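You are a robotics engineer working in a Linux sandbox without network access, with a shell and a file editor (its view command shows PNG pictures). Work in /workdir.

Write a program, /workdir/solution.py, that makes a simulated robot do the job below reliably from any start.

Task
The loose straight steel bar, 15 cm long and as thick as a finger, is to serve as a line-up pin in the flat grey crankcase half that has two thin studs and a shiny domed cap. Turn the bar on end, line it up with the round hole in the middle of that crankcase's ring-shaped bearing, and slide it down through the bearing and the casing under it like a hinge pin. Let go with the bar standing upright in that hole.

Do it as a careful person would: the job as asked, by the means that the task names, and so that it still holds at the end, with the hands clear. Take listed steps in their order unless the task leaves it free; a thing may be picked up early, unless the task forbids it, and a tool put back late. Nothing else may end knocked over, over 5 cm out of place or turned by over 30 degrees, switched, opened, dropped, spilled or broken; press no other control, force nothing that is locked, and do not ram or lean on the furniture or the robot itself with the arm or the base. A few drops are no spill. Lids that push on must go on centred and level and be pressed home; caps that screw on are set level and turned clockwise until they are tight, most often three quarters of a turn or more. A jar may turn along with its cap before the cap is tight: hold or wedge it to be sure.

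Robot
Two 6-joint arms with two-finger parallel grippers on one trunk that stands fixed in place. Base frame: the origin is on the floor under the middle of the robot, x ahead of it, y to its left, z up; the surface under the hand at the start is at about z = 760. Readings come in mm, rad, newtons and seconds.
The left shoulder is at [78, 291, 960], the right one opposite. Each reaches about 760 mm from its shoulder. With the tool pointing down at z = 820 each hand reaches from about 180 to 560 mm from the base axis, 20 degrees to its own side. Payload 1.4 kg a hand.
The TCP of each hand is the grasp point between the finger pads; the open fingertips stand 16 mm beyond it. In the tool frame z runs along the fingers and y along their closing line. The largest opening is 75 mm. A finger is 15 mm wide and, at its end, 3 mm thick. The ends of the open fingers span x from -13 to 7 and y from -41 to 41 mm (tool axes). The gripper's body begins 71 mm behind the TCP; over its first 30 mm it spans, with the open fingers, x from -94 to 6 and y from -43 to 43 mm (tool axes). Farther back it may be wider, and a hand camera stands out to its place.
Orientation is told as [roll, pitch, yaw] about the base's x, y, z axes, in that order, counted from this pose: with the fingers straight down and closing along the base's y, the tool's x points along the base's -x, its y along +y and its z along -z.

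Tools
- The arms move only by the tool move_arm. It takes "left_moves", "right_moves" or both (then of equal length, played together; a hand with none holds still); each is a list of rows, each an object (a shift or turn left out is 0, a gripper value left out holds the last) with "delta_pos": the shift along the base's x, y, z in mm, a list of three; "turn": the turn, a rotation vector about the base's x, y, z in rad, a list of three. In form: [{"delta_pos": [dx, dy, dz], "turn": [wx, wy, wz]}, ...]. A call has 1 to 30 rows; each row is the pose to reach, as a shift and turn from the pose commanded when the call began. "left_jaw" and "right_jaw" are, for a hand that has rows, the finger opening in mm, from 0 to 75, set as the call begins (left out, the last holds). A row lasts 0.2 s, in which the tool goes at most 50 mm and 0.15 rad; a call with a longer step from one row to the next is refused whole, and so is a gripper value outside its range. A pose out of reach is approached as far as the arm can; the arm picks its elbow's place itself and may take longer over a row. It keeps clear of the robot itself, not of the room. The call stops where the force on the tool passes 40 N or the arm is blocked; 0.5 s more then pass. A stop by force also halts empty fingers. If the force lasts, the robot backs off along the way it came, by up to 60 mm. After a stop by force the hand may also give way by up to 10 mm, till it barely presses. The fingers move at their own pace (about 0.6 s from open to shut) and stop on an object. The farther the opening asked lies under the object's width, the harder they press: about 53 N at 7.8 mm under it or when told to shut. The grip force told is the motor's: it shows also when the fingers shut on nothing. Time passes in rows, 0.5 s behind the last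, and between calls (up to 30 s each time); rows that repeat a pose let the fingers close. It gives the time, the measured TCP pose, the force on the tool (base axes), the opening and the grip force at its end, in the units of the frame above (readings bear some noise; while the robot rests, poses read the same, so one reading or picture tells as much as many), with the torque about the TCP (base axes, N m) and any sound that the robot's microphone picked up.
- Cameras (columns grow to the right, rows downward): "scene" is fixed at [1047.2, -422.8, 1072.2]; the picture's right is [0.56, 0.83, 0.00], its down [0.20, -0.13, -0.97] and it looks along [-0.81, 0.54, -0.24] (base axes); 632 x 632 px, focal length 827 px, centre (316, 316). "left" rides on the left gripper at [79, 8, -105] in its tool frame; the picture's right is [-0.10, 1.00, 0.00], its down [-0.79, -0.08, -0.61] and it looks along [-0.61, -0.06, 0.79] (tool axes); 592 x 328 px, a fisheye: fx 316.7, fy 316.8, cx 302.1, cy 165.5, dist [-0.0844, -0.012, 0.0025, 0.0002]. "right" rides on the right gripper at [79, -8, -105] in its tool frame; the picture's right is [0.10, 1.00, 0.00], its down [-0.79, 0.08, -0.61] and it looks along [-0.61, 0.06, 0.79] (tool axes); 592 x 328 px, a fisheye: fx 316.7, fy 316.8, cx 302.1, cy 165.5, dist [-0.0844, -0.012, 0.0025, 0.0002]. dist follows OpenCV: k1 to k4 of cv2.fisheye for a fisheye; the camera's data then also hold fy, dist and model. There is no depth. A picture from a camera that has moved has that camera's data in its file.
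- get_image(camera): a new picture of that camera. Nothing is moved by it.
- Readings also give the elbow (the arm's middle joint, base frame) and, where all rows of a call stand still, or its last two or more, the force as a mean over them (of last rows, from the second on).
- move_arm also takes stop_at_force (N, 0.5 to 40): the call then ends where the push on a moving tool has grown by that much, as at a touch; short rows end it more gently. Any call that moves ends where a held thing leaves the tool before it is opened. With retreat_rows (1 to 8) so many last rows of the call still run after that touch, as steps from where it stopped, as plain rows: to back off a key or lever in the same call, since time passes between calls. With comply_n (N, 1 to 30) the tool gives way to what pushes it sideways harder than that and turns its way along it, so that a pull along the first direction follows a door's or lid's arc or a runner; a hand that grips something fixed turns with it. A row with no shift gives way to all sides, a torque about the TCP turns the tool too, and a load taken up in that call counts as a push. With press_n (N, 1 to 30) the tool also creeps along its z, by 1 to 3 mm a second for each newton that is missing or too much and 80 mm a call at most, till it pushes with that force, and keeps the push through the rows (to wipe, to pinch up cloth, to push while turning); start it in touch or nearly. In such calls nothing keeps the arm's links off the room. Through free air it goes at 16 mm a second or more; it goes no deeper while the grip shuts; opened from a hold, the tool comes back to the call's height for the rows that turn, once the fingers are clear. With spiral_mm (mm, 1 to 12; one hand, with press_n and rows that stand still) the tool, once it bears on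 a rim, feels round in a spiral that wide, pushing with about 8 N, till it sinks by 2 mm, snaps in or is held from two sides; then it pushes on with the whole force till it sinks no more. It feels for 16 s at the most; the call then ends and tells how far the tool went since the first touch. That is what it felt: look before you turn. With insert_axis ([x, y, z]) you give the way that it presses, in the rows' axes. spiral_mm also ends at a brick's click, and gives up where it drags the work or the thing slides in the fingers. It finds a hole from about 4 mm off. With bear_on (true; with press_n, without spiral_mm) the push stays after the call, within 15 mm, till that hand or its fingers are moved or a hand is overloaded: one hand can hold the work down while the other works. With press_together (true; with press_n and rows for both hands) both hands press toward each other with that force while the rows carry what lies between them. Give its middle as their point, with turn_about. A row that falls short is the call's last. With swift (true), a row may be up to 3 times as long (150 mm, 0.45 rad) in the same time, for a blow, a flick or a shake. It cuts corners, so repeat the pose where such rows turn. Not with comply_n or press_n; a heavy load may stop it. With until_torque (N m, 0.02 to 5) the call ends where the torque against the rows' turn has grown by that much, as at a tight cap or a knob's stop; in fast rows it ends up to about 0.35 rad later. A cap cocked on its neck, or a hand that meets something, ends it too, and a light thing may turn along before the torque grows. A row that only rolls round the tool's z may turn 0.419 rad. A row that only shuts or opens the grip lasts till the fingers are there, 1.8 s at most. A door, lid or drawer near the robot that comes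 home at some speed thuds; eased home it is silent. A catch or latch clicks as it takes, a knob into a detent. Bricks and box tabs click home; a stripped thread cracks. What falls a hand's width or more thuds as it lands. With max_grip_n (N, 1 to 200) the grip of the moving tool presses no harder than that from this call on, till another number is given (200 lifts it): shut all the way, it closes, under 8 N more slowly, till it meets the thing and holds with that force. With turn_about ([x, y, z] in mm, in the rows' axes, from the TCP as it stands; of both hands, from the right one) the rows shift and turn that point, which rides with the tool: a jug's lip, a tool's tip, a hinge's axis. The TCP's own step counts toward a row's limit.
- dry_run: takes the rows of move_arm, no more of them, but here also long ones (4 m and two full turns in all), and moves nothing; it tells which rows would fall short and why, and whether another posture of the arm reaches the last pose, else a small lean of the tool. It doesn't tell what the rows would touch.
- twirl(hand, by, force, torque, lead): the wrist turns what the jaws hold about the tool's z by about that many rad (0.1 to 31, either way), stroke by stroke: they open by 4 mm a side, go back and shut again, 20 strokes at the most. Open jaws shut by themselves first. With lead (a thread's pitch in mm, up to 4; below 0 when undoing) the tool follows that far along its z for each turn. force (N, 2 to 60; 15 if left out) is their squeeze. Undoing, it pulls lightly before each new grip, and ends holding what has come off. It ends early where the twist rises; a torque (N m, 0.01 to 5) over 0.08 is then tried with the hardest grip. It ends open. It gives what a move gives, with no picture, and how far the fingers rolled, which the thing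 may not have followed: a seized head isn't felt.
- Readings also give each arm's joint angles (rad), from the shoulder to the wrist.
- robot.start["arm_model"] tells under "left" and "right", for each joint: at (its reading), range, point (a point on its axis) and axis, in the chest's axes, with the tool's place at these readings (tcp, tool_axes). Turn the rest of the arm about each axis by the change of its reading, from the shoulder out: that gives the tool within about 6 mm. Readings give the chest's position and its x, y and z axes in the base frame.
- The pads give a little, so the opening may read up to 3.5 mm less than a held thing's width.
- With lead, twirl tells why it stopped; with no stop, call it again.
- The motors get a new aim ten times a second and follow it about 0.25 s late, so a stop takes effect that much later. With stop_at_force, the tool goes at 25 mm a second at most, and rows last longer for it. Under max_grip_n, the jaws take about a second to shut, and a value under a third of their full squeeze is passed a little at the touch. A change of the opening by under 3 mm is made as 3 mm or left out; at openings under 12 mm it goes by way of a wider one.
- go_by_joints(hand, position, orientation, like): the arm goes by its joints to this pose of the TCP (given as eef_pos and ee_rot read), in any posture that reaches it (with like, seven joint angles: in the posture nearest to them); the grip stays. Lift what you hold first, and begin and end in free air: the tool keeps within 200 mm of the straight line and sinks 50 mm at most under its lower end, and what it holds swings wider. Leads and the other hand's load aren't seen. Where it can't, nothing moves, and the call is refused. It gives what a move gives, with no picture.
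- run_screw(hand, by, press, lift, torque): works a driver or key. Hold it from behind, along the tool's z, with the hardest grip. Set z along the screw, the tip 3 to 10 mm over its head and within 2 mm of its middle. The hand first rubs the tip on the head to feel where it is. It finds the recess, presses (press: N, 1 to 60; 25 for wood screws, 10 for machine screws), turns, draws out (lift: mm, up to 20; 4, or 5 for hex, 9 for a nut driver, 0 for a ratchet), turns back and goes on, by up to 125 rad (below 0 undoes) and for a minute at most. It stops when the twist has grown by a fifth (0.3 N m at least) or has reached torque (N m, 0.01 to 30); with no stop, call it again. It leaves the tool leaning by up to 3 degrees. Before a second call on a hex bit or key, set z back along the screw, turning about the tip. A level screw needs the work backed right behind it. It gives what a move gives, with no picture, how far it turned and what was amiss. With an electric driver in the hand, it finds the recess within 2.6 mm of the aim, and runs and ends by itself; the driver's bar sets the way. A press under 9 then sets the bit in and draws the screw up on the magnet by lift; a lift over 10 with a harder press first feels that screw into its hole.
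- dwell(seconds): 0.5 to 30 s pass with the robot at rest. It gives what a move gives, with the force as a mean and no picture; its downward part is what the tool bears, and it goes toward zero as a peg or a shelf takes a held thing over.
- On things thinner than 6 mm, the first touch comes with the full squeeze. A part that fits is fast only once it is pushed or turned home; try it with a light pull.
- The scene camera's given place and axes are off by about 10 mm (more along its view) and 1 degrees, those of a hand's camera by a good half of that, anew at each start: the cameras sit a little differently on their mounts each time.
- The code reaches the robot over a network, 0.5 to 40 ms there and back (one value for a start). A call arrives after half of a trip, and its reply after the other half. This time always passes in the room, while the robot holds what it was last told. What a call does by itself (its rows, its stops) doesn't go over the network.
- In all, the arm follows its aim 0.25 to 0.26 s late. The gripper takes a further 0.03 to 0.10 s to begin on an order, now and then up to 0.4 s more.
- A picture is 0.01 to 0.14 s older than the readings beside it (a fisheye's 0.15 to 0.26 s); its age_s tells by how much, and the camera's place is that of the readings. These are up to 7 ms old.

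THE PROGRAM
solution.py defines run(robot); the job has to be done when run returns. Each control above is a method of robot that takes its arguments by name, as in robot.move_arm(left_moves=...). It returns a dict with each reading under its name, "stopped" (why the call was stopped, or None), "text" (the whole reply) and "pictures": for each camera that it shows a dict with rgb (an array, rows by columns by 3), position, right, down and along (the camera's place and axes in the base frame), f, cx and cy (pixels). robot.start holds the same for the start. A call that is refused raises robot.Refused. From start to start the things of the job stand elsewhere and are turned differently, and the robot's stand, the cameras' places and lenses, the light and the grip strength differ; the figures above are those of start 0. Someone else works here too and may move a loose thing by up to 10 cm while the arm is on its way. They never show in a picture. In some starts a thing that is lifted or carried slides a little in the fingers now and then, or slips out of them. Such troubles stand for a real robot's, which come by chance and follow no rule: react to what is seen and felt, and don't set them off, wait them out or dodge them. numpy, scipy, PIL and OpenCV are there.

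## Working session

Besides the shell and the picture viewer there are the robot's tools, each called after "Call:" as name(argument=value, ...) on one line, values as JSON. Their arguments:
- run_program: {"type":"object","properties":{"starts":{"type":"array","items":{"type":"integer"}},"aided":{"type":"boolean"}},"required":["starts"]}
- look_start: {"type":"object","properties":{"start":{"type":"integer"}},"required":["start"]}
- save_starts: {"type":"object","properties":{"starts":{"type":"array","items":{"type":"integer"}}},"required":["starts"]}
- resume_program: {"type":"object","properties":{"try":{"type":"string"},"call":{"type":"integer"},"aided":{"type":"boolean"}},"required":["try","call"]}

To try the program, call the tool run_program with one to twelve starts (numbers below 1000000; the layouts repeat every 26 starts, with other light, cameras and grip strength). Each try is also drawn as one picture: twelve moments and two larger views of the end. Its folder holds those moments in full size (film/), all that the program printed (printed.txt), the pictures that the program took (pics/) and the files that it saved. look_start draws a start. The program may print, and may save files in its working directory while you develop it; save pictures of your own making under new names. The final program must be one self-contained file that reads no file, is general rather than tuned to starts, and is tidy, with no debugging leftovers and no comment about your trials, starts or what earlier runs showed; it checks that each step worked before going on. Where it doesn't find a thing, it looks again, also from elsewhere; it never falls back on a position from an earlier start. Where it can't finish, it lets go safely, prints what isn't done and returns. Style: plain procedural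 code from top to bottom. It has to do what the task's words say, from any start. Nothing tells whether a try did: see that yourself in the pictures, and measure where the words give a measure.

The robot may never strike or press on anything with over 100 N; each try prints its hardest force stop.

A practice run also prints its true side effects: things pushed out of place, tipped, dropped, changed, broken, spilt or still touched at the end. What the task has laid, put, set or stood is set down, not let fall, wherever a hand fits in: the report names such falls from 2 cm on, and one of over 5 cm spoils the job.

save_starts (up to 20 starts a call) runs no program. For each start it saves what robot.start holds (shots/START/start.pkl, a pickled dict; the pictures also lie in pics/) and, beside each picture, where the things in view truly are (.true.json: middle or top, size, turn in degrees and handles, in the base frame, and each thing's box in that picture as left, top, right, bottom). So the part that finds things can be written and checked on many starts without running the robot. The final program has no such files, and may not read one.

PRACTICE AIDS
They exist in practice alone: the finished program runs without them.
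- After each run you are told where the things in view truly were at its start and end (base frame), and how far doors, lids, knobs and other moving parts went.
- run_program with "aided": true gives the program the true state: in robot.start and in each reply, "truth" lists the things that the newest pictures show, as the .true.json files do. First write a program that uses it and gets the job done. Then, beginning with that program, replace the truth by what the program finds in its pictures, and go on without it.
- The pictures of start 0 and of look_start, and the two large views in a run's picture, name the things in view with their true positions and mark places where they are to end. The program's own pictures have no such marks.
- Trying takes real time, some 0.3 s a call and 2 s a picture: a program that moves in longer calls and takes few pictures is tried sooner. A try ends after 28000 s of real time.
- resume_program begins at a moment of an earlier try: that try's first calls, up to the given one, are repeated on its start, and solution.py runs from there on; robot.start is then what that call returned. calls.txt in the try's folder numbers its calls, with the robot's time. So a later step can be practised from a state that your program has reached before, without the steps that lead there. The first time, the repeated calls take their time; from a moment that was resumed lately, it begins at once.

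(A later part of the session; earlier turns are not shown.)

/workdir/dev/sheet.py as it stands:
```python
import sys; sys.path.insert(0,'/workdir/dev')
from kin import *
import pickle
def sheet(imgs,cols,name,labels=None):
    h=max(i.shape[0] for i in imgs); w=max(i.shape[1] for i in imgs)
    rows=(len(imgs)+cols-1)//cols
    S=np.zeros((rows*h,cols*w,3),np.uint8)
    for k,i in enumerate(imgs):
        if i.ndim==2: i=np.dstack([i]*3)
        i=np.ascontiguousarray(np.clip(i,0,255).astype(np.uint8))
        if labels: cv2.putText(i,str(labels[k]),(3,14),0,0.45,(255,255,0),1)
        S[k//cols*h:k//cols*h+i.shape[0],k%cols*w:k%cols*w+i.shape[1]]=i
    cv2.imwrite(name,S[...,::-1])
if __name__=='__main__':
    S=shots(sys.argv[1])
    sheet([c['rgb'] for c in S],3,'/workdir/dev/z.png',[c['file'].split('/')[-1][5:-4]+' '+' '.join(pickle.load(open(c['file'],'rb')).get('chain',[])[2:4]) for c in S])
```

```bash
cd /workdir/runs; ls 009_start0; grep -v '^  |' 009_start0/log.txt | cut -c1-260; cd ../dev; python3 sheet.py 009_start0
```

```text
calls.txt
film
film.png
log.txt
pics
printed.txt
shot_01_right.pkl
shot_02_left.pkl
shot_03_left.pkl
shot_04_left.pkl
shot_05_left.pkl
shot_06_right.pkl
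shot_07_left.pkl
shot_08_right.pkl
shot_09_right.pkl
shot_10_left.pkl
shot_11_left.pkl
shot_12_left.pkl
shot_13_left.pkl
shot_14_left.pkl
shot_15_left.pkl
shot_16_left.pkl
shot_17_left.pkl
sights_13.pkl
sights_15.pkl
sights_17.pkl
solution.py
look right 45.12205669071391 0.74 [ 469.72  -44.44 1083.68]
  # shot 1 right ['look_at', 'find_case', 'run'] [([360.0, 18.0, 769.0], 149.0, 1, [760.0, 779.0])]
case 0.73 namespace(bore=array([656.72,  -7.78, 760.  ]), yaw=np.float64(-0.014553175962588078))
watch right [-138.91  -83.91] [50.8  39.05] [ 62.37 115.93] 2.68 [[18.0, 151.0, -15.0, 4.0], [-1.0, 98.0, 74.0, -108.0]]
watch left [132.72  77.72] [49.   49.04] [71.64 74.25] 1.09 [[-33.0, 142.0, 14.0, 97.0], [-11.0, 122.0, -40.0, 90.0]]
look left 39.0 0.7 [ 417.41  263.31 1021.59]
  # shot 2 left ['look_at', 'find_bar', 'run'] [([360.0, 18.0, 769.0], 149.0, 1, [760.0, 779.0])]
look left 41.0 0.37 [ 408.97  343.28 1028.51]
  # shot 3 left ['look_at', 'find_bar', 'run'] [([360.0, 18.0, 769.0], 149.0, 1, [760.0, 779.0])]
look left 43.0 0.6 [ 370.58  141.88 1028.51]
  # shot 4 left ['look_at', 'find_bar', 'run'] [([360.0, 18.0, 769.0], 149.0, 1, [760.0, 779.0])]
look left 37.94733192202055 1.02 [338.3   12.6  900.09]
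  # shot 5 left ['look_at', 'inspect', 'find_bar'] [([360.0, 18.0, 769.0], 149.0, 1, [760.0, 779.0])]
namespace(hand='right', station=120.0, facing=1, slant=np.float64(0.3490658503988659), tip=0, opening=55.0, merit=np.float64(0.25))
  # shot 6 right ['track_bar', 'take', 'run'] [([367.0, -56.0, 767.0], 137.0, 90, [756.0, 779.0])]
look left 41.86884283091664 0.9 [ 414.06  162.52 1021.59]
  # shot 7 left ['look_at', 'find_bar', 'run'] [([367.0, -56.0, 767.0], 137.0, 90, [756.0, 779.0])]
look right 43.32435804486894 0.92 [340.92 -54.   900.68]
  # shot 8 right ['look_at', 'inspect', 'find_bar'] [([367.0, -56.0, 767.0], 137.0, 90, [756.0, 779.0])]
namespace(hand='right', station=120.0, facing=1, slant=np.float64(0.3490658503988659), tip=0, opening=55.0, merit=np.float64(0.25))
  # shot 9 right ['track_bar', 'take', 'run'] [([367.0, -56.0, 767.0], 137.0, 90, [756.0, 779.0])]
watch left [132.72  77.72] [49.   49.04] [71.64 74.25] 1.09 [[-33.0, 142.0, 14.0, 97.0], [-11.0, 122.0, -40.0, 90.0]]
  # shot 10 left ['start_watch', 'set_in_bore', 'run'] [([459.0, -104.0, 924.0], 16.0, 91, [848.0, 1000.0])]
ref 0.69 [ -4.62 -12.08  11.88] [ 0.36 -4.93 -0.76]
  # shot 11 left ['start_watch', 'set_in_bore', 'run'] [([459.0, -104.0, 924.0], 16.0, 91, [848.0, 1000.0])]
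ref 0.77 [-16.69  -4.79  13.44] [-0.29 -5.   -1.89]
  # shot 12 left ['measure_bar', 'line_up', 'set_in_bore'] [([648.0, -14.0, 927.0], 13.0, 91, [851.0, 1003.0])]
fit 0.7
  # shot 13 left ['measure_bar', 'line_up', 'set_in_bore'] [([648.0, -14.0, 927.0], 13.0, 91, [851.0, 1003.0])]
fit 0.65
tri 50 [0.64 0.69] 6.5 [642.85 -13.04 857.23] [ 3.05 -1.21]
tri 12 [0.64 0.71] 6.5 [642.79 -13.1  856.65] [ 3.05 -1.21]
>> over the bore: 14.9 mm off its middle, leaning 3.3 degrees
  # shot 14 left ['measure_bar', 'line_up', 'set_in_bore'] [([661.0, -10.0, 899.0], 73.0, 89, [823.0, 974.0])]
fit 0.67
  # shot 15 left ['measure_bar', 'line_up', 'set_in_bore'] [([661.0, -10.0, 899.0], 73.0, 89, [823.0, 974.0])]
fit 0.68
tri 50 [0.66 0.58] 0.6 [658.73 -13.5  823.26] [0.56 2.66]
tri 12 [0.68 0.6 ] 0.7 [658.74 -13.46 823.86] [0.56 2.66]
>> over the bore: 6.0 mm off its middle, leaning 2.7 degrees
>> rest -1.2987216980214953 3.13176063946522
  # shot 16 left ['measure_bar', 'set_in_bore', 'run'] [([663.0, -4.0, 835.0], -57.0, 92, [759.0, 910.0])]
fit 0.75
  # shot 17 left ['measure_bar', 'set_in_bore', 'run'] [([663.0, -4.0, 835.0], -57.0, 92, [759.0, 910.0])]
fit 0.67
tri 50 [0.59 0.72] 1.6 [661.7   -2.83 761.15] [ 0. -0.]
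tri 12 [0.59 0.71] 1.7 [661.7   -2.81 761.28] [0. 0.]
>> final [[  4.99   4.96   1.28] [  4.99   4.96 151.28]]
```

View /workdir/dev/z.png

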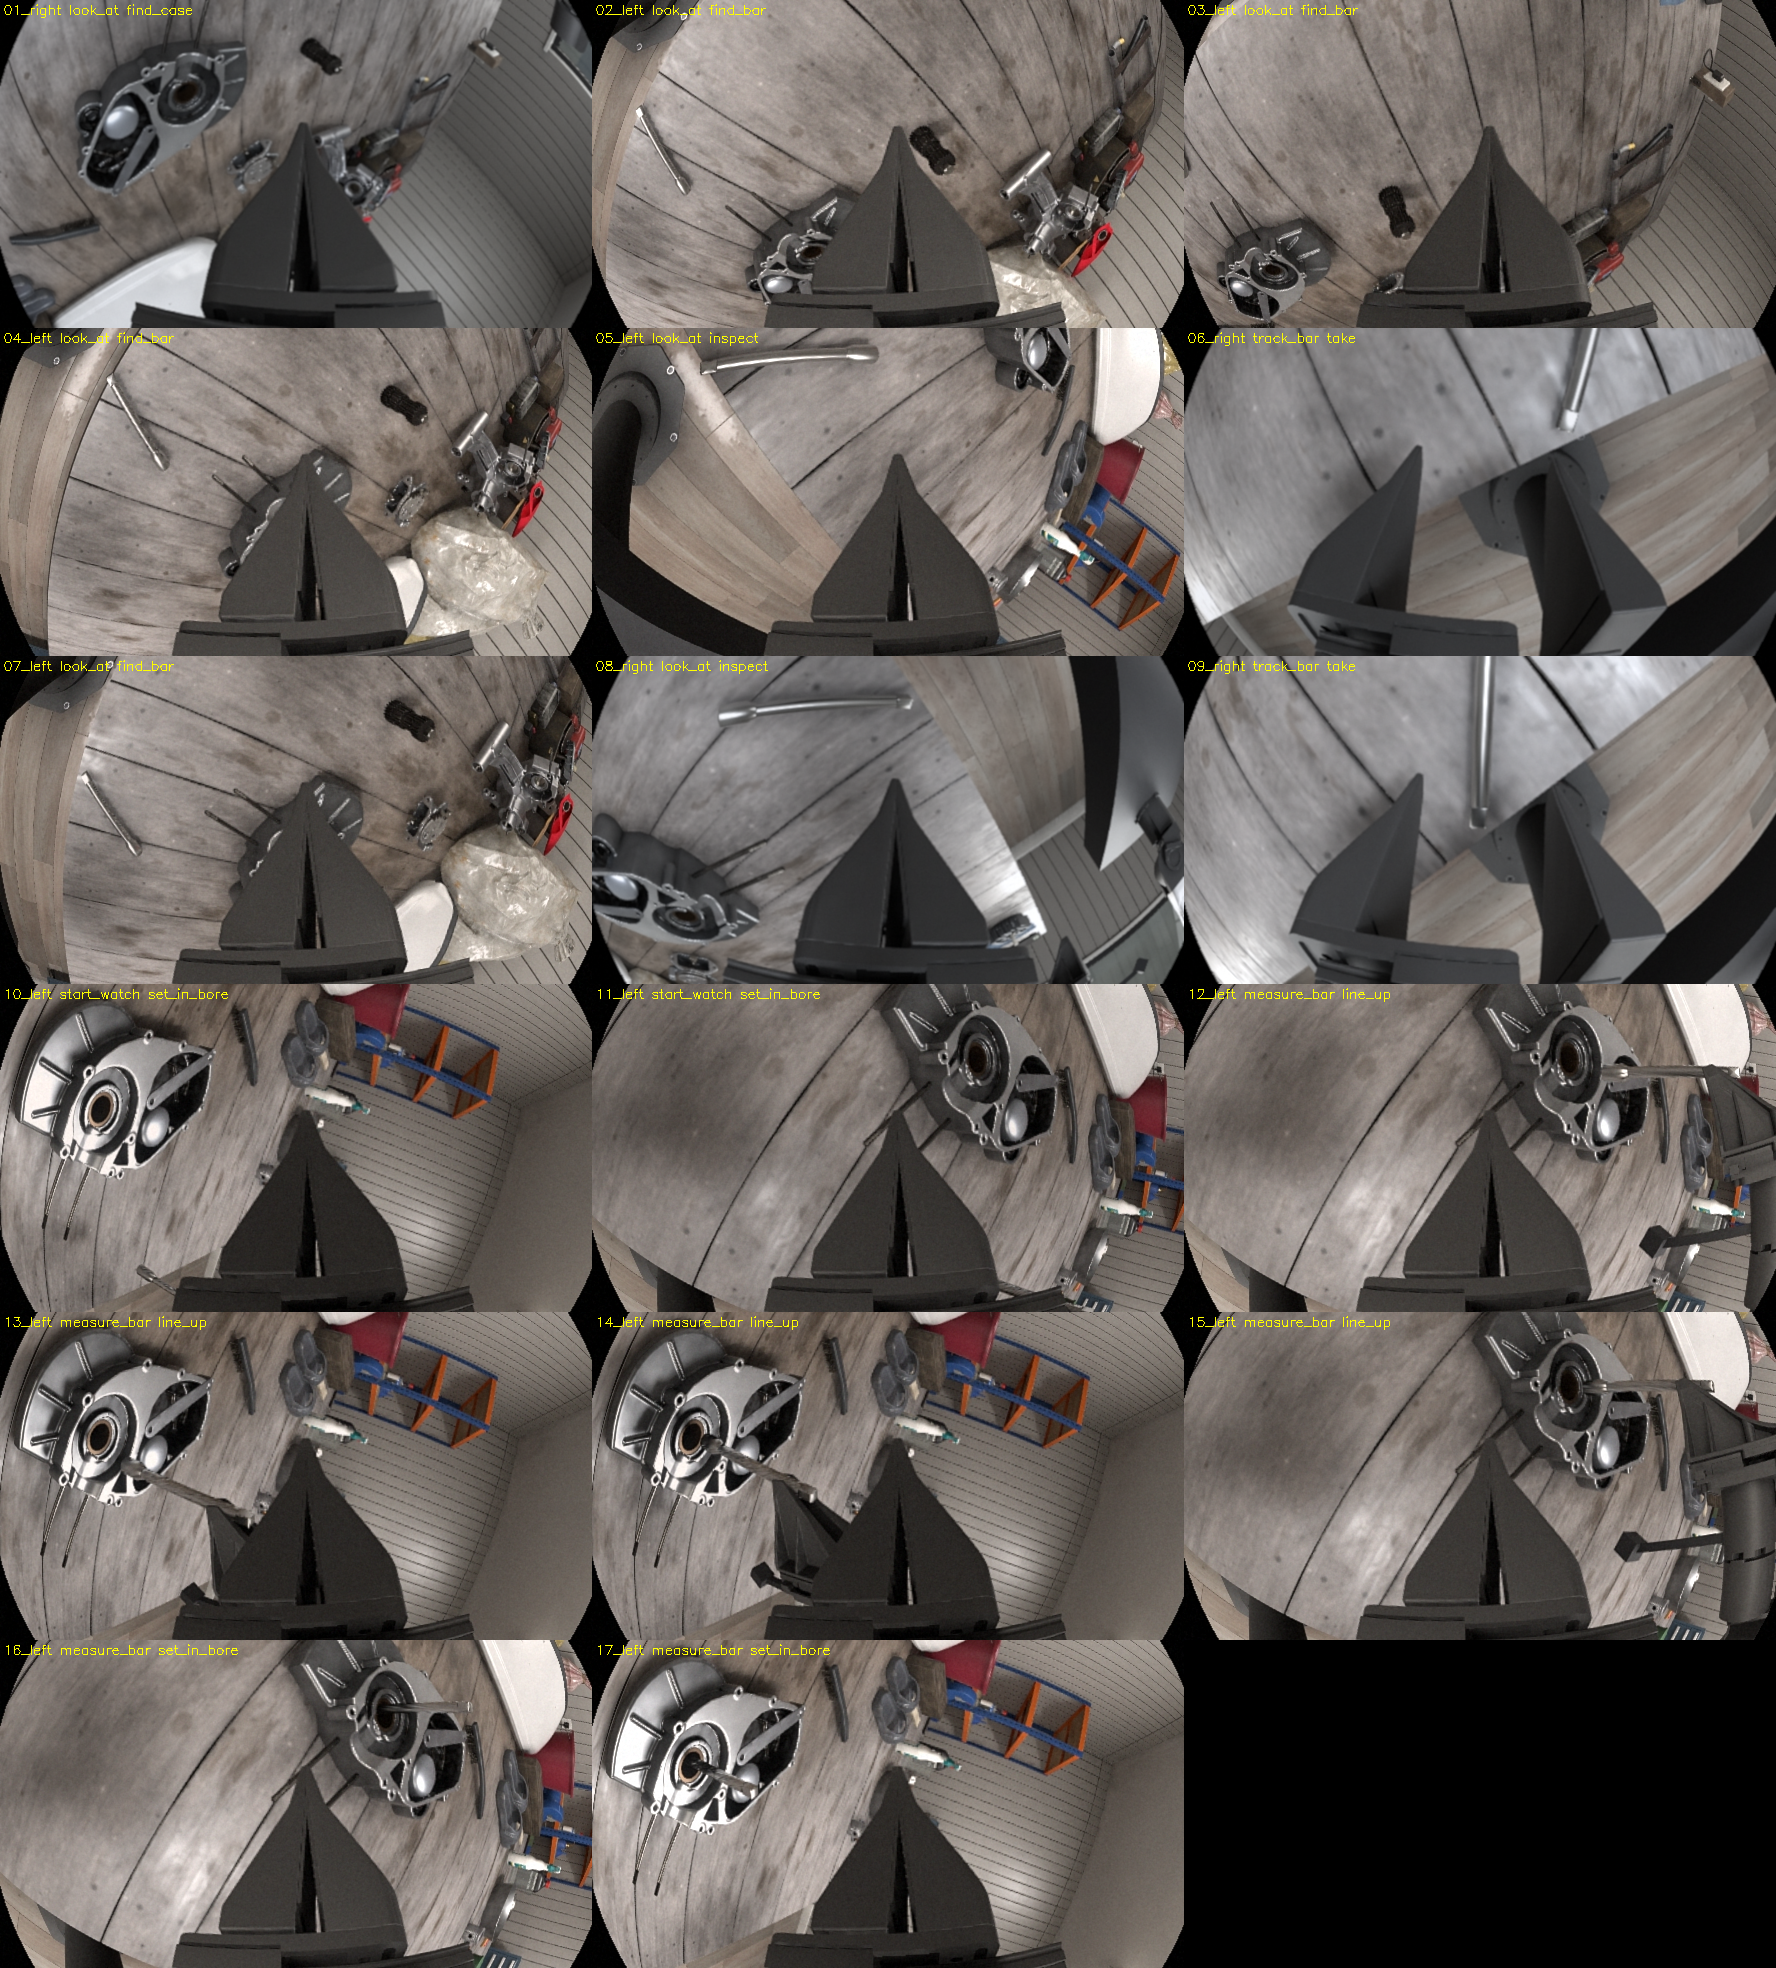

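Call:
run_program(starts=[27,28,29,30,33,34,35,38,40,41,42,48], aided=true)

```text
start 27: the program ran to its end; ended at 140 s after 63 calls; force stops 0; side effects: extension bar is still touched; picture: runs/010_start27/film.png
truly, at the start (base frame, mm): extension bar middle [438.0, 223.0, 769.0], turned 85.0 degrees; stator seat on the outer side of the flywheel side top [657.0, -57.0, 777.0], turned -90.0 degrees; gear cluster middle [680.0, 200.0, 805.0], turned -90.0 degrees; domed hub cap middle [652.0, -162.0, 798.0], turned -90.0 degrees
truly, at the end (base frame, mm): extension bar middle [658.0, -54.0, 898.0], turned 109.0 degrees; stator seat on the outer side of the flywheel side top [657.0, -57.0, 777.0], turned -90.0 degrees; flywheel side crankcase middle [630.0, -100.0, 789.0], turned -90.0 degrees; domed hub cap middle [652.0, -162.0, 798.0], turned -90.0 degrees; steel strap middle [727.0, -169.0, 819.0], turned -45.0 degrees; gear cluster middle [680.0, 200.0, 805.0], turned -90.0 degrees; selector wheel middle [928.0, 70.0, 807.0], turned to 0.0 degrees (shut -36.0, open 36.0); gear selector middle [933.0, 72.0, 788.0], turned -70.0 degrees; wire brush middle [844.0, -414.0, 775.0], turned 68.0 degrees
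truly, parts that move: selector wheel turns from -36 (shut) to 36 (open) degrees: 0 at the start, 0 to 0 on the way, 0 at the end; roller lever turns from 0 (shut) to 18 (open) degrees: 0.1 at the start, 0.1 to 0.1 on the way, 0.1 at the end
over the bore: 13.6 mm off its middle, leaning 6.0 degrees
FAILED
cpu 7 t 140.0 pics 20

start 28: the program ran to its end; ended at 122 s after 86 calls; force stops 0; side effects: none; picture: runs/010_start28/film.png
truly, at the start (base frame, mm): extension bar middle [461.0, 104.0, 769.0], turned -37.0 degrees; stator seat on the outer side of the flywheel side top [607.0, -107.0, 777.0], turned -90.0 degrees; domed hub cap middle [602.0, -212.0, 798.0], turned -90.0 degrees; gear cluster middle [630.0, 150.0, 805.0], turned -90.0 degrees; flywheel side crankcase middle [580.0, -150.0, 789.0], turned -90.0 degrees; steel strap middle [677.0, -219.0, 819.0], turned -45.0 degrees
truly, at the end (base frame, mm): extension bar middle [365.0, 80.0, 769.0], turned -130.0 degrees; stator seat on the outer side of the flywheel side top [607.0, -107.0, 777.0], turned -90.0 degrees; gear cluster middle [630.0, 150.0, 805.0], turned -90.0 degrees; flywheel side crankcase middle [580.0, -150.0, 789.0], turned -90.0 degrees; domed hub cap middle [602.0, -212.0, 798.0], turned -90.0 degrees; steel strap middle [677.0, -219.0, 819.0], turned -45.0 degrees
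truly, parts that move: lever roller turns from 0 (shut) to 360 (open) degrees: 0.1 at the start, 0.1 to 0.1 on the way, 0.1 at the end; roller lever turns from 0 (shut) to 18 (open) degrees: 0.1 at the start, 0.1 to 0.1 on the way, 0.1 at the end; selector wheel turns from -36 (shut) to 36 (open) degrees: 0 at the start, 0 to 0 on the way, 0 at the end
! 35 54.2 stopped in row 6 (left hand): the held thing left the tool; the commanded pose is now the measured one 
! 86 122.0 stopped in row 4 (left hand): the held thing left the tool; the commanded pose is now the measured one 
FAILED
cpu 4 t 122.0 pics 15

start 29: the program ran to its end; ended at 137 s after 61 calls; force stops 0; side effects: extension bar is still touched; picture: runs/010_start29/film.png
truly, at the start (base frame, mm): extension bar middle [364.0, 151.0, 769.0], turned 16.0 degrees; stator seat on the outer side of the flywheel side top [657.0, -57.0, 777.0], turned -90.0 degrees; domed hub cap middle [652.0, -162.0, 798.0], turned -90.0 degrees; flywheel side crankcase middle [630.0, -100.0, 789.0], turned -90.0 degrees; gear cluster middle [680.0, 200.0, 805.0], turned -90.0 degrees; steel strap middle [727.0, -169.0, 819.0], turned -45.0 degrees
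truly, at the end (base frame, mm): extension bar middle [662.0, -36.0, 916.0], turned 17.0 degrees; stator seat on the outer side of the flywheel side top [657.0, -57.0, 777.0], turned -90.0 degrees; flywheel side crankcase middle [630.0, -100.0, 789.0], turned -90.0 degrees; domed hub cap middle [652.0, -162.0, 798.0], turned -90.0 degrees; steel strap middle [727.0, -169.0, 819.0], turned -45.0 degrees; gear cluster middle [680.0, 200.0, 805.0], turned -90.0 degrees; selector wheel middle [928.0, 70.0, 807.0], turned to 0.0 degrees (shut -36.0, open 36.0); lever roller middle [917.0, 110.0, 811.0], turned to 0.1 degrees (shut 0.0, open 360.0); roller lever middle [931.0, 117.0, 814.0], turned to 0.1 degrees (shut 0.0, open 18.0); gear selector middle [933.0, 72.0, 788.0], turned -70.0 degrees
truly, parts that move: selector wheel turns from -36 (shut) to 36 (open) degrees: 0 at the start, 0 to 0 on the way, 0 at the end; lever roller turns from 0 (shut) to 360 (open) degrees: 0.1 at the start, 0.1 to 0.1 on the way, 0.1 at the end; roller lever turns from 0 (shut) to 18 (open) degrees: 0.1 at the start, 0.1 to 0.1 on the way, 0.1 at the end
FAILED
cpu 7 t 136.9 pics 20

start 30: the program ran to its end; ended at 276 s after 153 calls; force stops 0; side effects: none; picture: runs/010_start30/film.png
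truly, at the start (base frame, mm): extension bar middle [287.0, 124.0, 769.0], turned 128.0 degrees; stator seat on the outer side of the flywheel side top [607.0, -57.0, 777.0], turned -90.0 degrees; domed hub cap middle [602.0, -162.0, 798.0], turned -90.0 degrees; flywheel side crankcase middle [580.0, -100.0, 789.0], turned -90.0 degrees; gear cluster middle [630.0, 200.0, 805.0], turned -90.0 degrees; steel strap middle [677.0, -169.0, 819.0], turned -45.0 degrees
truly, at the end (base frame, mm): extension bar middle [321.0, 162.0, 767.0], turned 172.0 degrees; stator seat on the outer side of the flywheel side top [607.0, -57.0, 777.0], turned -90.0 degrees; gear cluster middle [630.0, 200.0, 805.0], turned -90.0 degrees; flywheel side crankcase middle [580.0, -100.0, 789.0], turned -90.0 degrees
d out of reach, approached as far as the arm can: row 1 (row 1: the arm would meet the robot's body; short by 13.0 mm and 0.0 rad)"]
! 83 134.9  ["right hand out of reach, approached as far as the arm can: row 1 (row 1: the arm would meet the robot's body; short by 7.0 mm and 0.0 rad)"]
! 97 168.3  ["right hand out of reach, approached as far as the arm can: row 1 (row 1: the arm would meet the robot's body; short by 14.0 mm and 0.0 rad)"]
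! 99 169.0  ["right hand out of reach, approached as far as the arm can: row 1 (row 1: the arm would meet the robot's body; short by 21.0 mm and 0.0 rad)"]
! 100 169.8  ["right hand out of reach, approached as far as the arm can: row 1 (row 1: the arm would meet the robot's body; short by 7.0 mm and 0.0 rad)"]
! 113 201.6  ["right hand out of reach, approached as far as the arm can: row 3 (row 3: the arm would meet the robot's body; short by 4.0 mm and 0.0 rad)"]
! 114 202.4  ["right hand out of reach, approached as far as the arm can: row 1 (row 1: the arm would meet the robot's body; short by 17.0 mm and 0.0 rad)"]
! 116 203.1  ["right hand out of reach, approached as far as the arm can: row 1 (row 1: the arm would meet the robot's body; short by 16.0 mm and 0.0 rad)"]
! 117 203.8  ["right hand out of reach, approached as far as the arm can: row 1 (row 1: the arm would meet the robot's body; short by 7.0 mm and 0.0 rad)"]
! 130 235.9  ["right hand out of reach, approached as far as the arm can: row 3 (row 3: the arm would meet the robot's body; short by 4.0 mm and 0.0 rad)"]
! 131 236.6  ["right hand out of reach, approached as far as the arm can: row 1 (row 1: the arm would meet the robot's body; short by 14.0 mm and 0.0 rad)"]
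! 133 237.3  ["right hand out of reach, approached as far as the arm can: row 1 (row 1: the arm would meet the robot's body; short by 14.0 mm and 0.0 rad)"]
! 134 238.1  ["right hand out of reach, approached as far as the arm can: row 1 (row 1: the arm would meet the robot's body; short by 7.0 mm and 0.0 rad)"]
! 148 272.1  ["right hand out of reach, approached as far as the arm can: row 1 (row 1: the arm would meet the robot's body; short by 18.0 mm and 0.0 rad)"]
! 150 272.8  ["right hand out of reach, approached as far as the arm can: row 1 (row 1: the arm would meet the robot's body; short by 15.0 mm and 0.0 rad)"]
! 151 273.5  ["right hand out of reach, approached as far as the arm can: row 1 (row 1: the arm would meet the robot's body; short by 7.0 mm and 0.0 rad)"]
cpu 4 t 276.4 pics 27

start 33: the program ran to its end; ended at 178 s after 99 calls; force stops 0; side effects: none; picture: runs/010_start33/film.png
truly, at the start (base frame, mm): extension bar middle [396.0, 58.0, 769.0], turned 126.0 degrees; stator seat on the outer side of the flywheel side top [657.0, -57.0, 777.0], turned -90.0 degrees; domed hub cap middle [652.0, -162.0, 798.0], turned -90.0 degrees; flywheel side crankcase middle [630.0, -100.0, 789.0], turned -90.0 degrees; gear cluster middle [680.0, 200.0, 805.0], turned -90.0 degrees; steel strap middle [727.0, -169.0, 819.0], turned -45.0 degrees
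truly, at the end (base frame, mm): extension bar middle [662.0, -61.0, 835.0], turned -125.0 degrees; stator seat on the outer side of the flywheel side top [657.0, -57.0, 777.0], turned -90.0 degrees; domed hub cap middle [652.0, -162.0, 798.0], turned -90.0 degrees; gear cluster middle [680.0, 200.0, 805.0], turned -90.0 degrees
truly, parts that move: selector wheel turns from -36 (shut) to 36 (open) degrees: 0 at the start, 0 to 0 on the way, 0 at the end; lever roller turns from 0 (shut) to 360 (open) degrees: 0.1 at the start, 0.1 to 0.1 on the way, 0.1 at the end; roller lever turns from 0 (shut) to 18 (open) degrees: 0.1 at the start, 0.1 to 0.1 on the way, 0.1 at the end
over the bore: 8.9 mm off its middle, leaning 6.8 degrees
over the bore: 0.9 mm off its middle, leaning 2.0 degrees
rest 6.446210295302421 1.5051339482639055
final [[  4.9   -4.03   0.4 ]
 [  4.9   -4.03 150.4 ]]
cpu 6 t 178.0 pics 17

start 34: the program ran to its end; ended at 95 s after 55 calls; force stops 0; side effects: extension bar is still touched; picture: runs/010_start34/film.png
truly, at the start (base frame, mm): extension bar middle [389.0, 29.0, 769.0], turned -152.0 degrees; stator seat on the outer side of the flywheel side top [657.0, -57.0, 777.0], turned -90.0 degrees; domed hub cap middle [652.0, -162.0, 798.0], turned -90.0 degrees; flywheel side crankcase middle [630.0, -100.0, 789.0], turned -90.0 degrees
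truly, at the end (base frame, mm): extension bar middle [652.0, -57.0, 926.0], turned 163.0 degrees; stator seat on the outer side of the flywheel side top [657.0, -57.0, 777.0], turned -90.0 degrees; flywheel side crankcase middle [630.0, -100.0, 789.0], turned -90.0 degrees; domed hub cap middle [652.0, -162.0, 798.0], turned -90.0 degrees; steel strap middle [727.0, -169.0, 819.0], turned -45.0 degrees; gear cluster middle [680.0, 200.0, 805.0], turned -90.0 degrees; selector wheel middle [928.0, 70.0, 807.0], turned to 0.0 degrees (shut -36.0, open 36.0); roller lever middle [931.0, 117.0, 814.0], turned to 0.1 degrees (shut 0.0, open 18.0); gear selector middle [933.0, 72.0, 788.0], turned -70.0 degrees; wire brush middle [844.0, -414.0, 775.0], turned 68.0 degrees
truly, parts that move: selector wheel turns from -36 (shut) to 36 (open) degrees: 0 at the start, 0 to 0 on the way, 0 at the end; roller lever turns from 0 (shut) to 18 (open) degrees: 0.1 at the start, 0.1 to 0.1 on the way, 0.1 at the end
FAILED
cpu 8 t 94.6 pics 20

start 35: the program ran to its end; ended at 167 s after 111 calls; force stops 0; side effects: none; picture: runs/010_start35/film.png
truly, at the start (base frame, mm): extension bar middle [315.0, 61.0, 769.0], turned -142.0 degrees; stator seat on the outer side of the flywheel side top [607.0, -107.0, 777.0], turned -90.0 degrees; domed hub cap middle [602.0, -212.0, 798.0], turned -90.0 degrees; flywheel side crankcase middle [580.0, -150.0, 789.0], turned -90.0 degrees; steel strap middle [677.0, -219.0, 819.0], turned -45.0 degrees; gear cluster middle [630.0, 150.0, 805.0], turned -90.0 degrees
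truly, at the end (base frame, mm): extension bar middle [315.0, 61.0, 769.0], turned -142.0 degrees; domed hub cap middle [602.0, -212.0, 798.0], turned -90.0 degrees; gear cluster middle [630.0, 150.0, 805.0], turned -90.0 degrees; flywheel side crankcase middle [580.0, -150.0, 789.0], turned -90.0 degrees; steel strap middle [677.0, -219.0, 819.0], turned -45.0 degrees
d)"]
! 44 67.6  ["left hand out of reach, approached as far as the arm can: row 1 (row 1: the arm would meet the robot's body; short by 7.0 mm and 0.0 rad)"]
! 54 85.3  ["left hand out of reach, approached as far as the arm can: row 1 (row 1: the arm would meet the robot's body; short by 12.0 mm and 0.0 rad)"]
! 56 86.1  ["left hand out of reach, approached as far as the arm can: row 1 (row 1: the arm would meet the robot's body; short by 21.0 mm and 0.0 rad)"]
! 57 86.8  ["left hand out of reach, approached as far as the arm can: row 1 (row 1: the arm would meet the robot's body; short by 6.0 mm and 0.0 rad)"]
! 67 104.5  ["left hand out of reach, approached as far as the arm can: row 1 (row 1: the arm would meet the robot's body; short by 14.0 mm and 0.0 rad)"]
! 69 105.2  ["left hand out of reach, approached as far as the arm can: row 1 (row 1: the arm would meet the robot's body; short by 14.0 mm and 0.0 rad)"]
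! 70 106.0  ["left hand out of reach, approached as far as the arm can: row 1 (row 1: the arm would meet the robot's body; short by 7.0 mm and 0.0 rad)"]
! 80 123.6  ["left hand out of reach, approached as far as the arm can: row 1 (row 1: the arm would meet the robot's body; short by 13.0 mm and 0.0 rad)"]
! 82 124.4  ["left hand out of reach, approached as far as the arm can: row 1 (row 1: the arm would meet the robot's body; short by 12.0 mm and 0.0 rad)"]
! 83 125.1  ["left hand out of reach, approached as far as the arm can: row 1 (row 1: the arm would meet the robot's body; short by 8.0 mm and 0.0 rad)"]
! 93 143.2  ["left hand out of reach, approached as far as the arm can: row 1 (row 1: the arm would meet the robot's body; short by 13.0 mm and 0.0 rad)"]
! 95 144.0  ["left hand out of reach, approached as far as the arm can: row 1 (row 1: the arm would meet the robot's body; short by 19.0 mm and 0.0 rad)"]
! 96 144.7  ["left hand out of reach, approached as far as the arm can: row 1 (row 1: the arm would meet the robot's body; short by 6.0 mm and 0.0 rad)"]
! 106 162.4  ["left hand out of reach, approached as far as the arm can: row 1 (row 1: the arm would meet the robot's body; short by 14.0 mm and 0.0 rad)"]
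! 108 163.1  ["left hand out of reach, approached as far as the arm can: row 1 (row 1: the arm would meet the robot's body; short by 19.0 mm and 0.0 rad)"]
! 109 163.9  ["left hand out of reach, approached as far as the arm can: row 1 (row 1: the arm would meet the robot's body; short by 7.0 mm and 0.0 rad)"]
cpu 3 t 166.8 pics 27

start 38: the program ran to its end; ended at 51 s after 34 calls; force stops 0; side effects: none; picture: runs/010_start38/film.png
truly, at the start (base frame, mm): extension bar middle [349.0, 73.0, 769.0], turned 65.0 degrees; stator seat on the outer side of the flywheel side top [657.0, -57.0, 777.0], turned -90.0 degrees; domed hub cap middle [652.0, -162.0, 798.0], turned -90.0 degrees; gear cluster middle [680.0, 200.0, 805.0], turned -90.0 degrees; flywheel side crankcase middle [630.0, -100.0, 789.0], turned -90.0 degrees
truly, at the end (base frame, mm): extension bar middle [374.0, 22.0, 767.0], turned 64.0 degrees; stator seat on the outer side of the flywheel side top [657.0, -57.0, 777.0], turned -90.0 degrees; gear cluster middle [680.0, 200.0, 805.0], turned -90.0 degrees; flywheel side crankcase middle [630.0, -100.0, 789.0], turned -90.0 degrees; domed hub cap middle [652.0, -162.0, 798.0], turned -90.0 degrees; steel strap middle [727.0, -169.0, 819.0], turned -45.0 degrees
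! 34 50.8 stopped in row 4 (left hand): the held thing left the tool; the commanded pose is now the measured one 
FAILED
cpu 2 t 50.8 pics 9

start 40: the program ran to its end; ended at 130 s after 70 calls; force stops 0; side effects: none; picture: runs/010_start40/film.png
truly, at the start (base frame, mm): extension bar middle [327.0, 249.0, 769.0], turned 40.0 degrees; stator seat on the outer side of the flywheel side top [607.0, -7.0, 777.0], turned -90.0 degrees; gear cluster middle [630.0, 250.0, 805.0], turned -90.0 degrees; domed hub cap middle [602.0, -112.0, 798.0], turned -90.0 degrees; flywheel side crankcase middle [580.0, -50.0, 789.0], turned -90.0 degrees; steel strap middle [677.0, -119.0, 819.0], turned -45.0 degrees
truly, at the end (base frame, mm): extension bar middle [612.0, -8.0, 835.0], turned 158.0 degrees; stator seat on the outer side of the flywheel side top [607.0, -7.0, 777.0], turned -90.0 degrees; gear cluster middle [630.0, 250.0, 805.0], turned -90.0 degrees; domed hub cap middle [602.0, -112.0, 798.0], turned -90.0 degrees; spark plug middle [350.0, 750.0, 810.0], turned -70.0 degrees; cylinder head middle [350.0, 750.0, 782.0], turned -70.0 degrees
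truly, parts that move: selector wheel turns from -36 (shut) to 36 (open) degrees: 0 at the start, 0 to 0 on the way, 0 at the end; lever roller turns from 0 (shut) to 360 (open) degrees: 0.1 at the start, 0.1 to 0.1 on the way, 0.1 at the end; roller lever turns from 0 (shut) to 18 (open) degrees: 0.1 at the start, 0.1 to 0.1 on the way, 0.1 at the end
over the bore: 29.3 mm off its middle, leaning 7.3 degrees
over the bore: 2.1 mm off its middle, leaning 0.9 degrees
rest 1.5532970620608921 2.985143558653205
final [[  5.27  -3.51  -1.6 ]
 [  5.27  -3.51 148.4 ]]
cpu 5 t 129.8 pics 14

start 41: the program ran to its end; ended at 185 s after 120 calls; force stops 0; side effects: none; picture: runs/010_start41/film.png
truly, at the start (base frame, mm): extension bar middle [417.0, 72.0, 769.0], turned -166.0 degrees; stator seat on the outer side of the flywheel side top [707.0, -107.0, 777.0], turned -90.0 degrees; domed hub cap middle [702.0, -212.0, 798.0], turned -90.0 degrees; flywheel side crankcase middle [680.0, -150.0, 789.0], turned -90.0 degrees; gear cluster middle [730.0, 150.0, 805.0], turned -90.0 degrees
truly, at the end (base frame, mm): extension bar middle [712.0, -106.0, 835.0], turned -159.0 degrees; stator seat on the outer side of the flywheel side top [707.0, -107.0, 777.0], turned -90.0 degrees
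truly, parts that move: selector wheel turns from -36 (shut) to 36 (open) degrees: 0 at the start, 0 to 0 on the way, 0 at the end; roller lever turns from 0 (shut) to 18 (open) degrees: 0.1 at the start, 0.1 to 0.1 on the way, 0.1 at the end; lever roller turns from 0 (shut) to 360 (open) degrees: 0.1 at the start, 0.1 to 0.1 on the way, 0.1 at the end
over the bore: 11.9 mm off its middle, leaning 3.0 degrees
over the bore: 4.2 mm off its middle, leaning 3.5 degrees
over the bore: 4.1 mm off its middle, leaning 1.3 degrees
rest 18.19255762555713 1.7548010790869755
over the bore: 2.8 mm off its middle, leaning 0.8 degrees
rest -1.4558010997782276 3.638520323075086
final [[  5.95  -0.85  -0.18]
 [  5.95  -0.85 149.82]]
cpu 7 t 185.4 pics 21

start 42: the program ran to its end; ended at 186 s after 121 calls; force stops 0; side effects: extension bar is still touched; picture: runs/010_start42/film.png
truly, at the start (base frame, mm): extension bar middle [351.0, 155.0, 769.0], turned 148.0 degrees; stator seat on the outer side of the flywheel side top [657.0, -57.0, 777.0], turned -90.0 degrees; gear cluster middle [680.0, 200.0, 805.0], turned -90.0 degrees; domed hub cap middle [652.0, -162.0, 798.0], turned -90.0 degrees
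truly, at the end (base frame, mm): extension bar middle [652.0, -50.0, 925.0], turned -34.0 degrees; stator seat on the outer side of the flywheel side top [657.0, -57.0, 777.0], turned -90.0 degrees; flywheel side crankcase middle [630.0, -100.0, 789.0], turned -90.0 degrees; domed hub cap middle [652.0, -162.0, 798.0], turned -90.0 degrees; steel strap middle [727.0, -169.0, 819.0], turned -45.0 degrees; gear cluster middle [680.0, 200.0, 805.0], turned -90.0 degrees; selector wheel middle [928.0, 70.0, 807.0], turned to 0.0 degrees (shut -36.0, open 36.0); roller lever middle [931.0, 117.0, 814.0], turned to 0.1 degrees (shut 0.0, open 18.0); gear selector middle [933.0, 72.0, 788.0], turned -70.0 degrees
truly, parts that move: selector wheel turns from -36 (shut) to 36 (open) degrees: 0 at the start, 0 to 0 on the way, 0 at the end; roller lever turns from 0 (shut) to 18 (open) degrees: 0.1 at the start, 0.1 to 0.1 on the way, 0.1 at the end
! 55 81.6 stopped in row 6 (left hand): the held thing left the tool; the commanded pose is now the measured one 
! 75 108.6 stopped in row 6 (left hand): the held thing left the tool; the commanded pose is now the measured one 
FAILED
cpu 9 t 186.4 pics 29

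start 48: the program ran to its end; ended at 132 s after 79 calls; force stops 0; side effects: none; picture: runs/010_start48/film.png
truly, at the start (base frame, mm): extension bar middle [370.0, -50.0, 769.0], turned 106.0 degrees; stator seat on the outer side of the flywheel side top [607.0, -57.0, 777.0], turned -90.0 degrees; domed hub cap middle [602.0, -162.0, 798.0], turned -90.0 degrees; flywheel side crankcase middle [580.0, -100.0, 789.0], turned -90.0 degrees; steel strap middle [677.0, -169.0, 819.0], turned -45.0 degrees; gear cluster middle [630.0, 200.0, 805.0], turned -90.0 degrees
truly, at the end (base frame, mm): extension bar middle [613.0, -55.0, 835.0], turned -62.0 degrees; stator seat on the outer side of the flywheel side top [607.0, -57.0, 777.0], turned -90.0 degrees; domed hub cap middle [602.0, -162.0, 798.0], turned -90.0 degrees; gear cluster middle [630.0, 200.0, 805.0], turned -90.0 degrees; steel strap middle [677.0, -169.0, 819.0], turned -45.0 degrees
truly, parts that move: selector wheel turns from -36 (shut) to 36 (open) degrees: 0 at the start, 0 to 0 on the way, 0 at the end; roller lever turns from 0 (shut) to 18 (open) degrees: 0.1 at the start, 0.1 to 0.1 on the way, 0.1 at the end; lever roller turns from 0 (shut) to 360 (open) degrees: 0.1 at the start, 0.1 to 0.1 on the way, 0.1 at the end
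over the bore: 26.6 mm off its middle, leaning 4.4 degrees
over the bore: 3.7 mm off its middle, leaning 1.1 degrees
rest -1.2646039580248498 2.4998583237596272
final [[  4.12   1.64   1.01]
 [  6.09   5.75 150.94]]
cpu 7 t 132.0 pics 21
```

```bash
cd /workdir/runs; for s in 27 29 34 42; do echo == $s; grep -v '^  |' 010_start$s/log.txt | grep -A14 -m1 start_watch | cut -c1-170;  grep '^tri' 010_start$s/log.txt | tail -6; done
```

```text
== 27
  # shot 7 right ['start_watch', 'set_in_bore', 'run'] [([483.0, 61.0, 929.0], -56.0, 86, [853.0, 1005.0])]
ref 0.8 [8.18 3.56 4.21] [ 0.86 -0.9  -0.33]
  # shot 8 right ['start_watch', 'set_in_bore', 'run'] [([483.0, 61.0, 929.0], -56.0, 86, [853.0, 1005.0])]
ref 0.7 [ 4.58  4.17 -6.16] [ 0.97 -0.57 -0.6 ]
  # shot 9 right ['measure_bar', 'line_up', 'set_in_bore'] [([663.0, -47.0, 929.0], -62.0, 86, [853.0, 1004.0])]
fit 0.71
  # shot 10 right ['measure_bar', 'line_up', 'set_in_bore'] [([663.0, -47.0, 929.0], -62.0, 86, [853.0, 1004.0])]
fit 0.81
tri 50 [0.67 0.7 ] 10.0 [674.1  -35.   860.83] [ 2.54 -5.4 ]
tri 12 [0.69 0.68] 12.7 [674.22 -35.33 863.03] [ 2.54 -5.4 ]
  # shot 11 right ['measure_bar', 'line_up', 'set_in_bore'] [([663.0, -47.0, 929.0], -62.0, 86, [853.0, 1004.0])]
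fit 0.81
  # shot 12 right ['measure_bar', 'line_up', 'set_in_bore'] [([663.0, -47.0, 929.0], -62.0, 86, [853.0, 1005.0])]
fit 0.71
tri 50 [0.69 0.62] 10.0 [674.1  -35.   860.81] [ 2.54 -5.4 ]
tri 50 [0.68 0.59] 3.5 [673.85 -35.31 857.01] [ 2.56 -5.4 ]
tri 12 [0.67 0.6 ] 2.5 [673.84 -35.3  856.63] [ 2.56 -5.4 ]
tri 50 [0.48 0.65] 15.7 [673.98 -43.67 806.33] [-0.21 -4.12]
tri 12 [0.49 0.66] 16.0 [673.87 -43.69 807.69] [-0.21 -4.12]
tri 50 [0.64 0.51] 8.3 [673.99 -47.66 824.3 ] [-0.11  0.02]
tri 12 [0.64 0.51] 8.1 [674.03 -47.71 824.52] [-0.11  0.02]
== 29
  # shot 7 right ['start_watch', 'set_in_bore', 'run'] [([481.0, 66.0, 919.0], 14.0, 88, [843.0, 995.0])]
ref 0.83 [-12.36   9.63  13.19] [ 0.19 -3.05 -0.33]
  # shot 8 right ['start_watch', 'set_in_bore', 'run'] [([481.0, 66.0, 919.0], 14.0, 88, [843.0, 995.0])]
ref 0.75 [-4.54  4.11 -7.17] [ 0.95 -2.88 -0.13]
  # shot 9 right ['measure_bar', 'line_up', 'set_in_bore'] [([662.0, -36.0, 915.0], 16.0, 88, [840.0, 991.0])]
fit 0.74
  # shot 10 right ['measure_bar', 'line_up', 'set_in_bore'] [([662.0, -36.0, 916.0], 16.0, 88, [840.0, 991.0])]
fit 0.83
tri 50 [0.6  0.76] 15.8 [669.92 -27.42 853.81] [ 2.79 -1.26]
tri 12 [0.61 0.76] 18.1 [669.93 -27.63 854.38] [ 2.79 -1.26]
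  # shot 11 right ['measure_bar', 'line_up', 'set_in_bore'] [([662.0, -36.0, 916.0], 16.0, 88, [840.0, 991.0])]
fit 0.83
  # shot 12 right ['measure_bar', 'line_up', 'set_in_bore'] [([662.0, -36.0, 916.0], 17.0, 88, [840.0, 991.0])]
fit 0.74
tri 50 [0.76 0.55] 17.1 [670.34 -23.39 852.05] [ 2.45 -3.87]
tri 50 [0.76 0.54] 16.1 [669.93 -26.85 853.61] [ 2.71 -1.91]
tri 12 [0.76 0.55] 17.1 [669.91 -27.05 853.67] [ 2.71 -1.91]
tri 50 [0.55 0.75] 15.2 [669.96 -26.81 853.01] [ 2.7  -1.92]
tri 12 [0.55 0.75] 16.3 [668.9  -27.75 854.12] [ 2.7  -1.92]
tri 50 [0.75 0.56] 16.1 [669.99 -26.79 853.56] [ 2.7  -1.92]
tri 12 [0.75 0.57] 18.0 [670.   -27.01 854.18] [ 2.7  -1.92]
== 34
  # shot 7 right ['start_watch', 'set_in_bore', 'run'] [([473.0, 51.0, 923.0], 175.0, 92, [847.0, 998.0])]
ref 0.81 [ -5.51  11.04 -14.07] [-0.52 -1.45 -2.44]
  # shot 8 right ['start_watch', 'set_in_bore', 'run'] [([473.0, 51.0, 923.0], 175.0, 92, [847.0, 998.0])]
ref 0.7 [-3.08  9.99 -7.02] [-1.03  0.09 -0.17]
  # shot 9 right ['measure_bar', 'line_up', 'set_in_bore'] [([652.0, -57.0, 926.0], 164.0, 93, [850.0, 1001.0])]
fit 0.7
  # shot 10 right ['measure_bar', 'line_up', 'set_in_bore'] [([652.0, -57.0, 926.0], 164.0, 93, [850.0, 1001.0])]
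fit 0.79
tri 50 [0.6  0.67] 20.8 [657.91 -56.55 864.02] [-2.66 -0.22]
tri 12 [0.59 0.67] 18.7 [657.75 -56.5  864.67] [-2.66 -0.22]
  # shot 11 right ['measure_bar', 'line_up', 'set_in_bore'] [([652.0, -57.0, 926.0], 164.0, 93, [850.0, 1001.0])]
fit 0.8
  # shot 12 right ['measure_bar', 'line_up', 'set_in_bore'] [([652.0, -57.0, 926.0], 164.0, 93, [850.0, 1001.0])]
fit 0.7
tri 50 [0.69 0.58] 20.1 [658.65 -56.08 863.98] [-3.51 -0.94]
tri 50 [0.7  0.56] 20.7 [659.02 -55.34 863.01] [-4.  -2.1]
tri 12 [0.69 0.56] 18.4 [658.28 -56.5  864.46] [-4.  -2.1]
tri 50 [0.56 0.7 ] 20.2 [659.28 -55.86 862.63] [-4.13 -1.16]
tri 12 [0.57 0.7 ] 18.4 [658.52 -57.02 864.21] [-4.13 -1.16]
tri 50 [0.7  0.55] 19.4 [659.55 -55.25 862.62] [-4.57 -2.17]
tri 12 [0.7  0.56] 18.0 [659.35 -55.22 863.32] [-4.57 -2.17]
== 42
  # shot 16 right ['start_watch', 'set_in_bore', 'run'] [([470.0, 54.0, 924.0], -32.0, 90, [849.0, 1000.0])]
ref 0.83 [4.29 1.45 0.64] [1.16 0.23 1.11]
  # shot 17 right ['start_watch', 'set_in_bore', 'run'] [([470.0, 54.0, 924.0], -32.0, 90, [849.0, 1000.0])]
ref 0.79 [ 7.69 -8.6  -0.81] [ 0.92  0.2  -0.13]
  # shot 18 right ['measure_bar', 'line_up', 'set_in_bore'] [([652.0, -50.0, 925.0], -33.0, 90, [850.0, 1001.0])]
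fit 0.77
  # shot 19 right ['measure_bar', 'line_up', 'set_in_bore'] [([652.0, -50.0, 925.0], -33.0, 90, [850.0, 1001.0])]
fit 0.81
tri 50 [0.67 0.62] 14.2 [650.22 -45.66 859.25] [ 2.97 -0.27]
tri 12 [0.67 0.63] 13.4 [650.13 -45.62 858.91] [ 2.97 -0.27]
  # shot 20 right ['measure_bar', 'line_up', 'set_in_bore'] [([652.0, -50.0, 925.0], -33.0, 90, [850.0, 1001.0])]
fit 0.81
  # shot 21 right ['measure_bar', 'line_up', 'set_in_bore'] [([652.0, -50.0, 925.0], -33.0, 90, [850.0, 1001.0])]
fit 0.78
tri 50 [0.62 0.67] 14.2 [650.21 -45.58 859.25] [ 2.97 -0.26]
tri 50 [0.61 0.66] 14.1 [650.21 -45.57 859.27] [ 2.96 -0.27]
tri 12 [0.62 0.66] 13.4 [650.13 -45.54 858.94] [ 2.96 -0.27]
tri 50 [0.66 0.59] 14.1 [650.22 -45.67 859.25] [ 2.96 -0.27]
tri 12 [0.66 0.6 ] 13.3 [650.13 -45.63 858.91] [ 2.96 -0.27]
tri 50 [0.6  0.66] 14.9 [650.18 -45.58 858.74] [ 2.96 -0.26]
tri 12 [0.6  0.66] 14.2 [650.12 -45.54 858.87] [ 2.96 -0.26]
```

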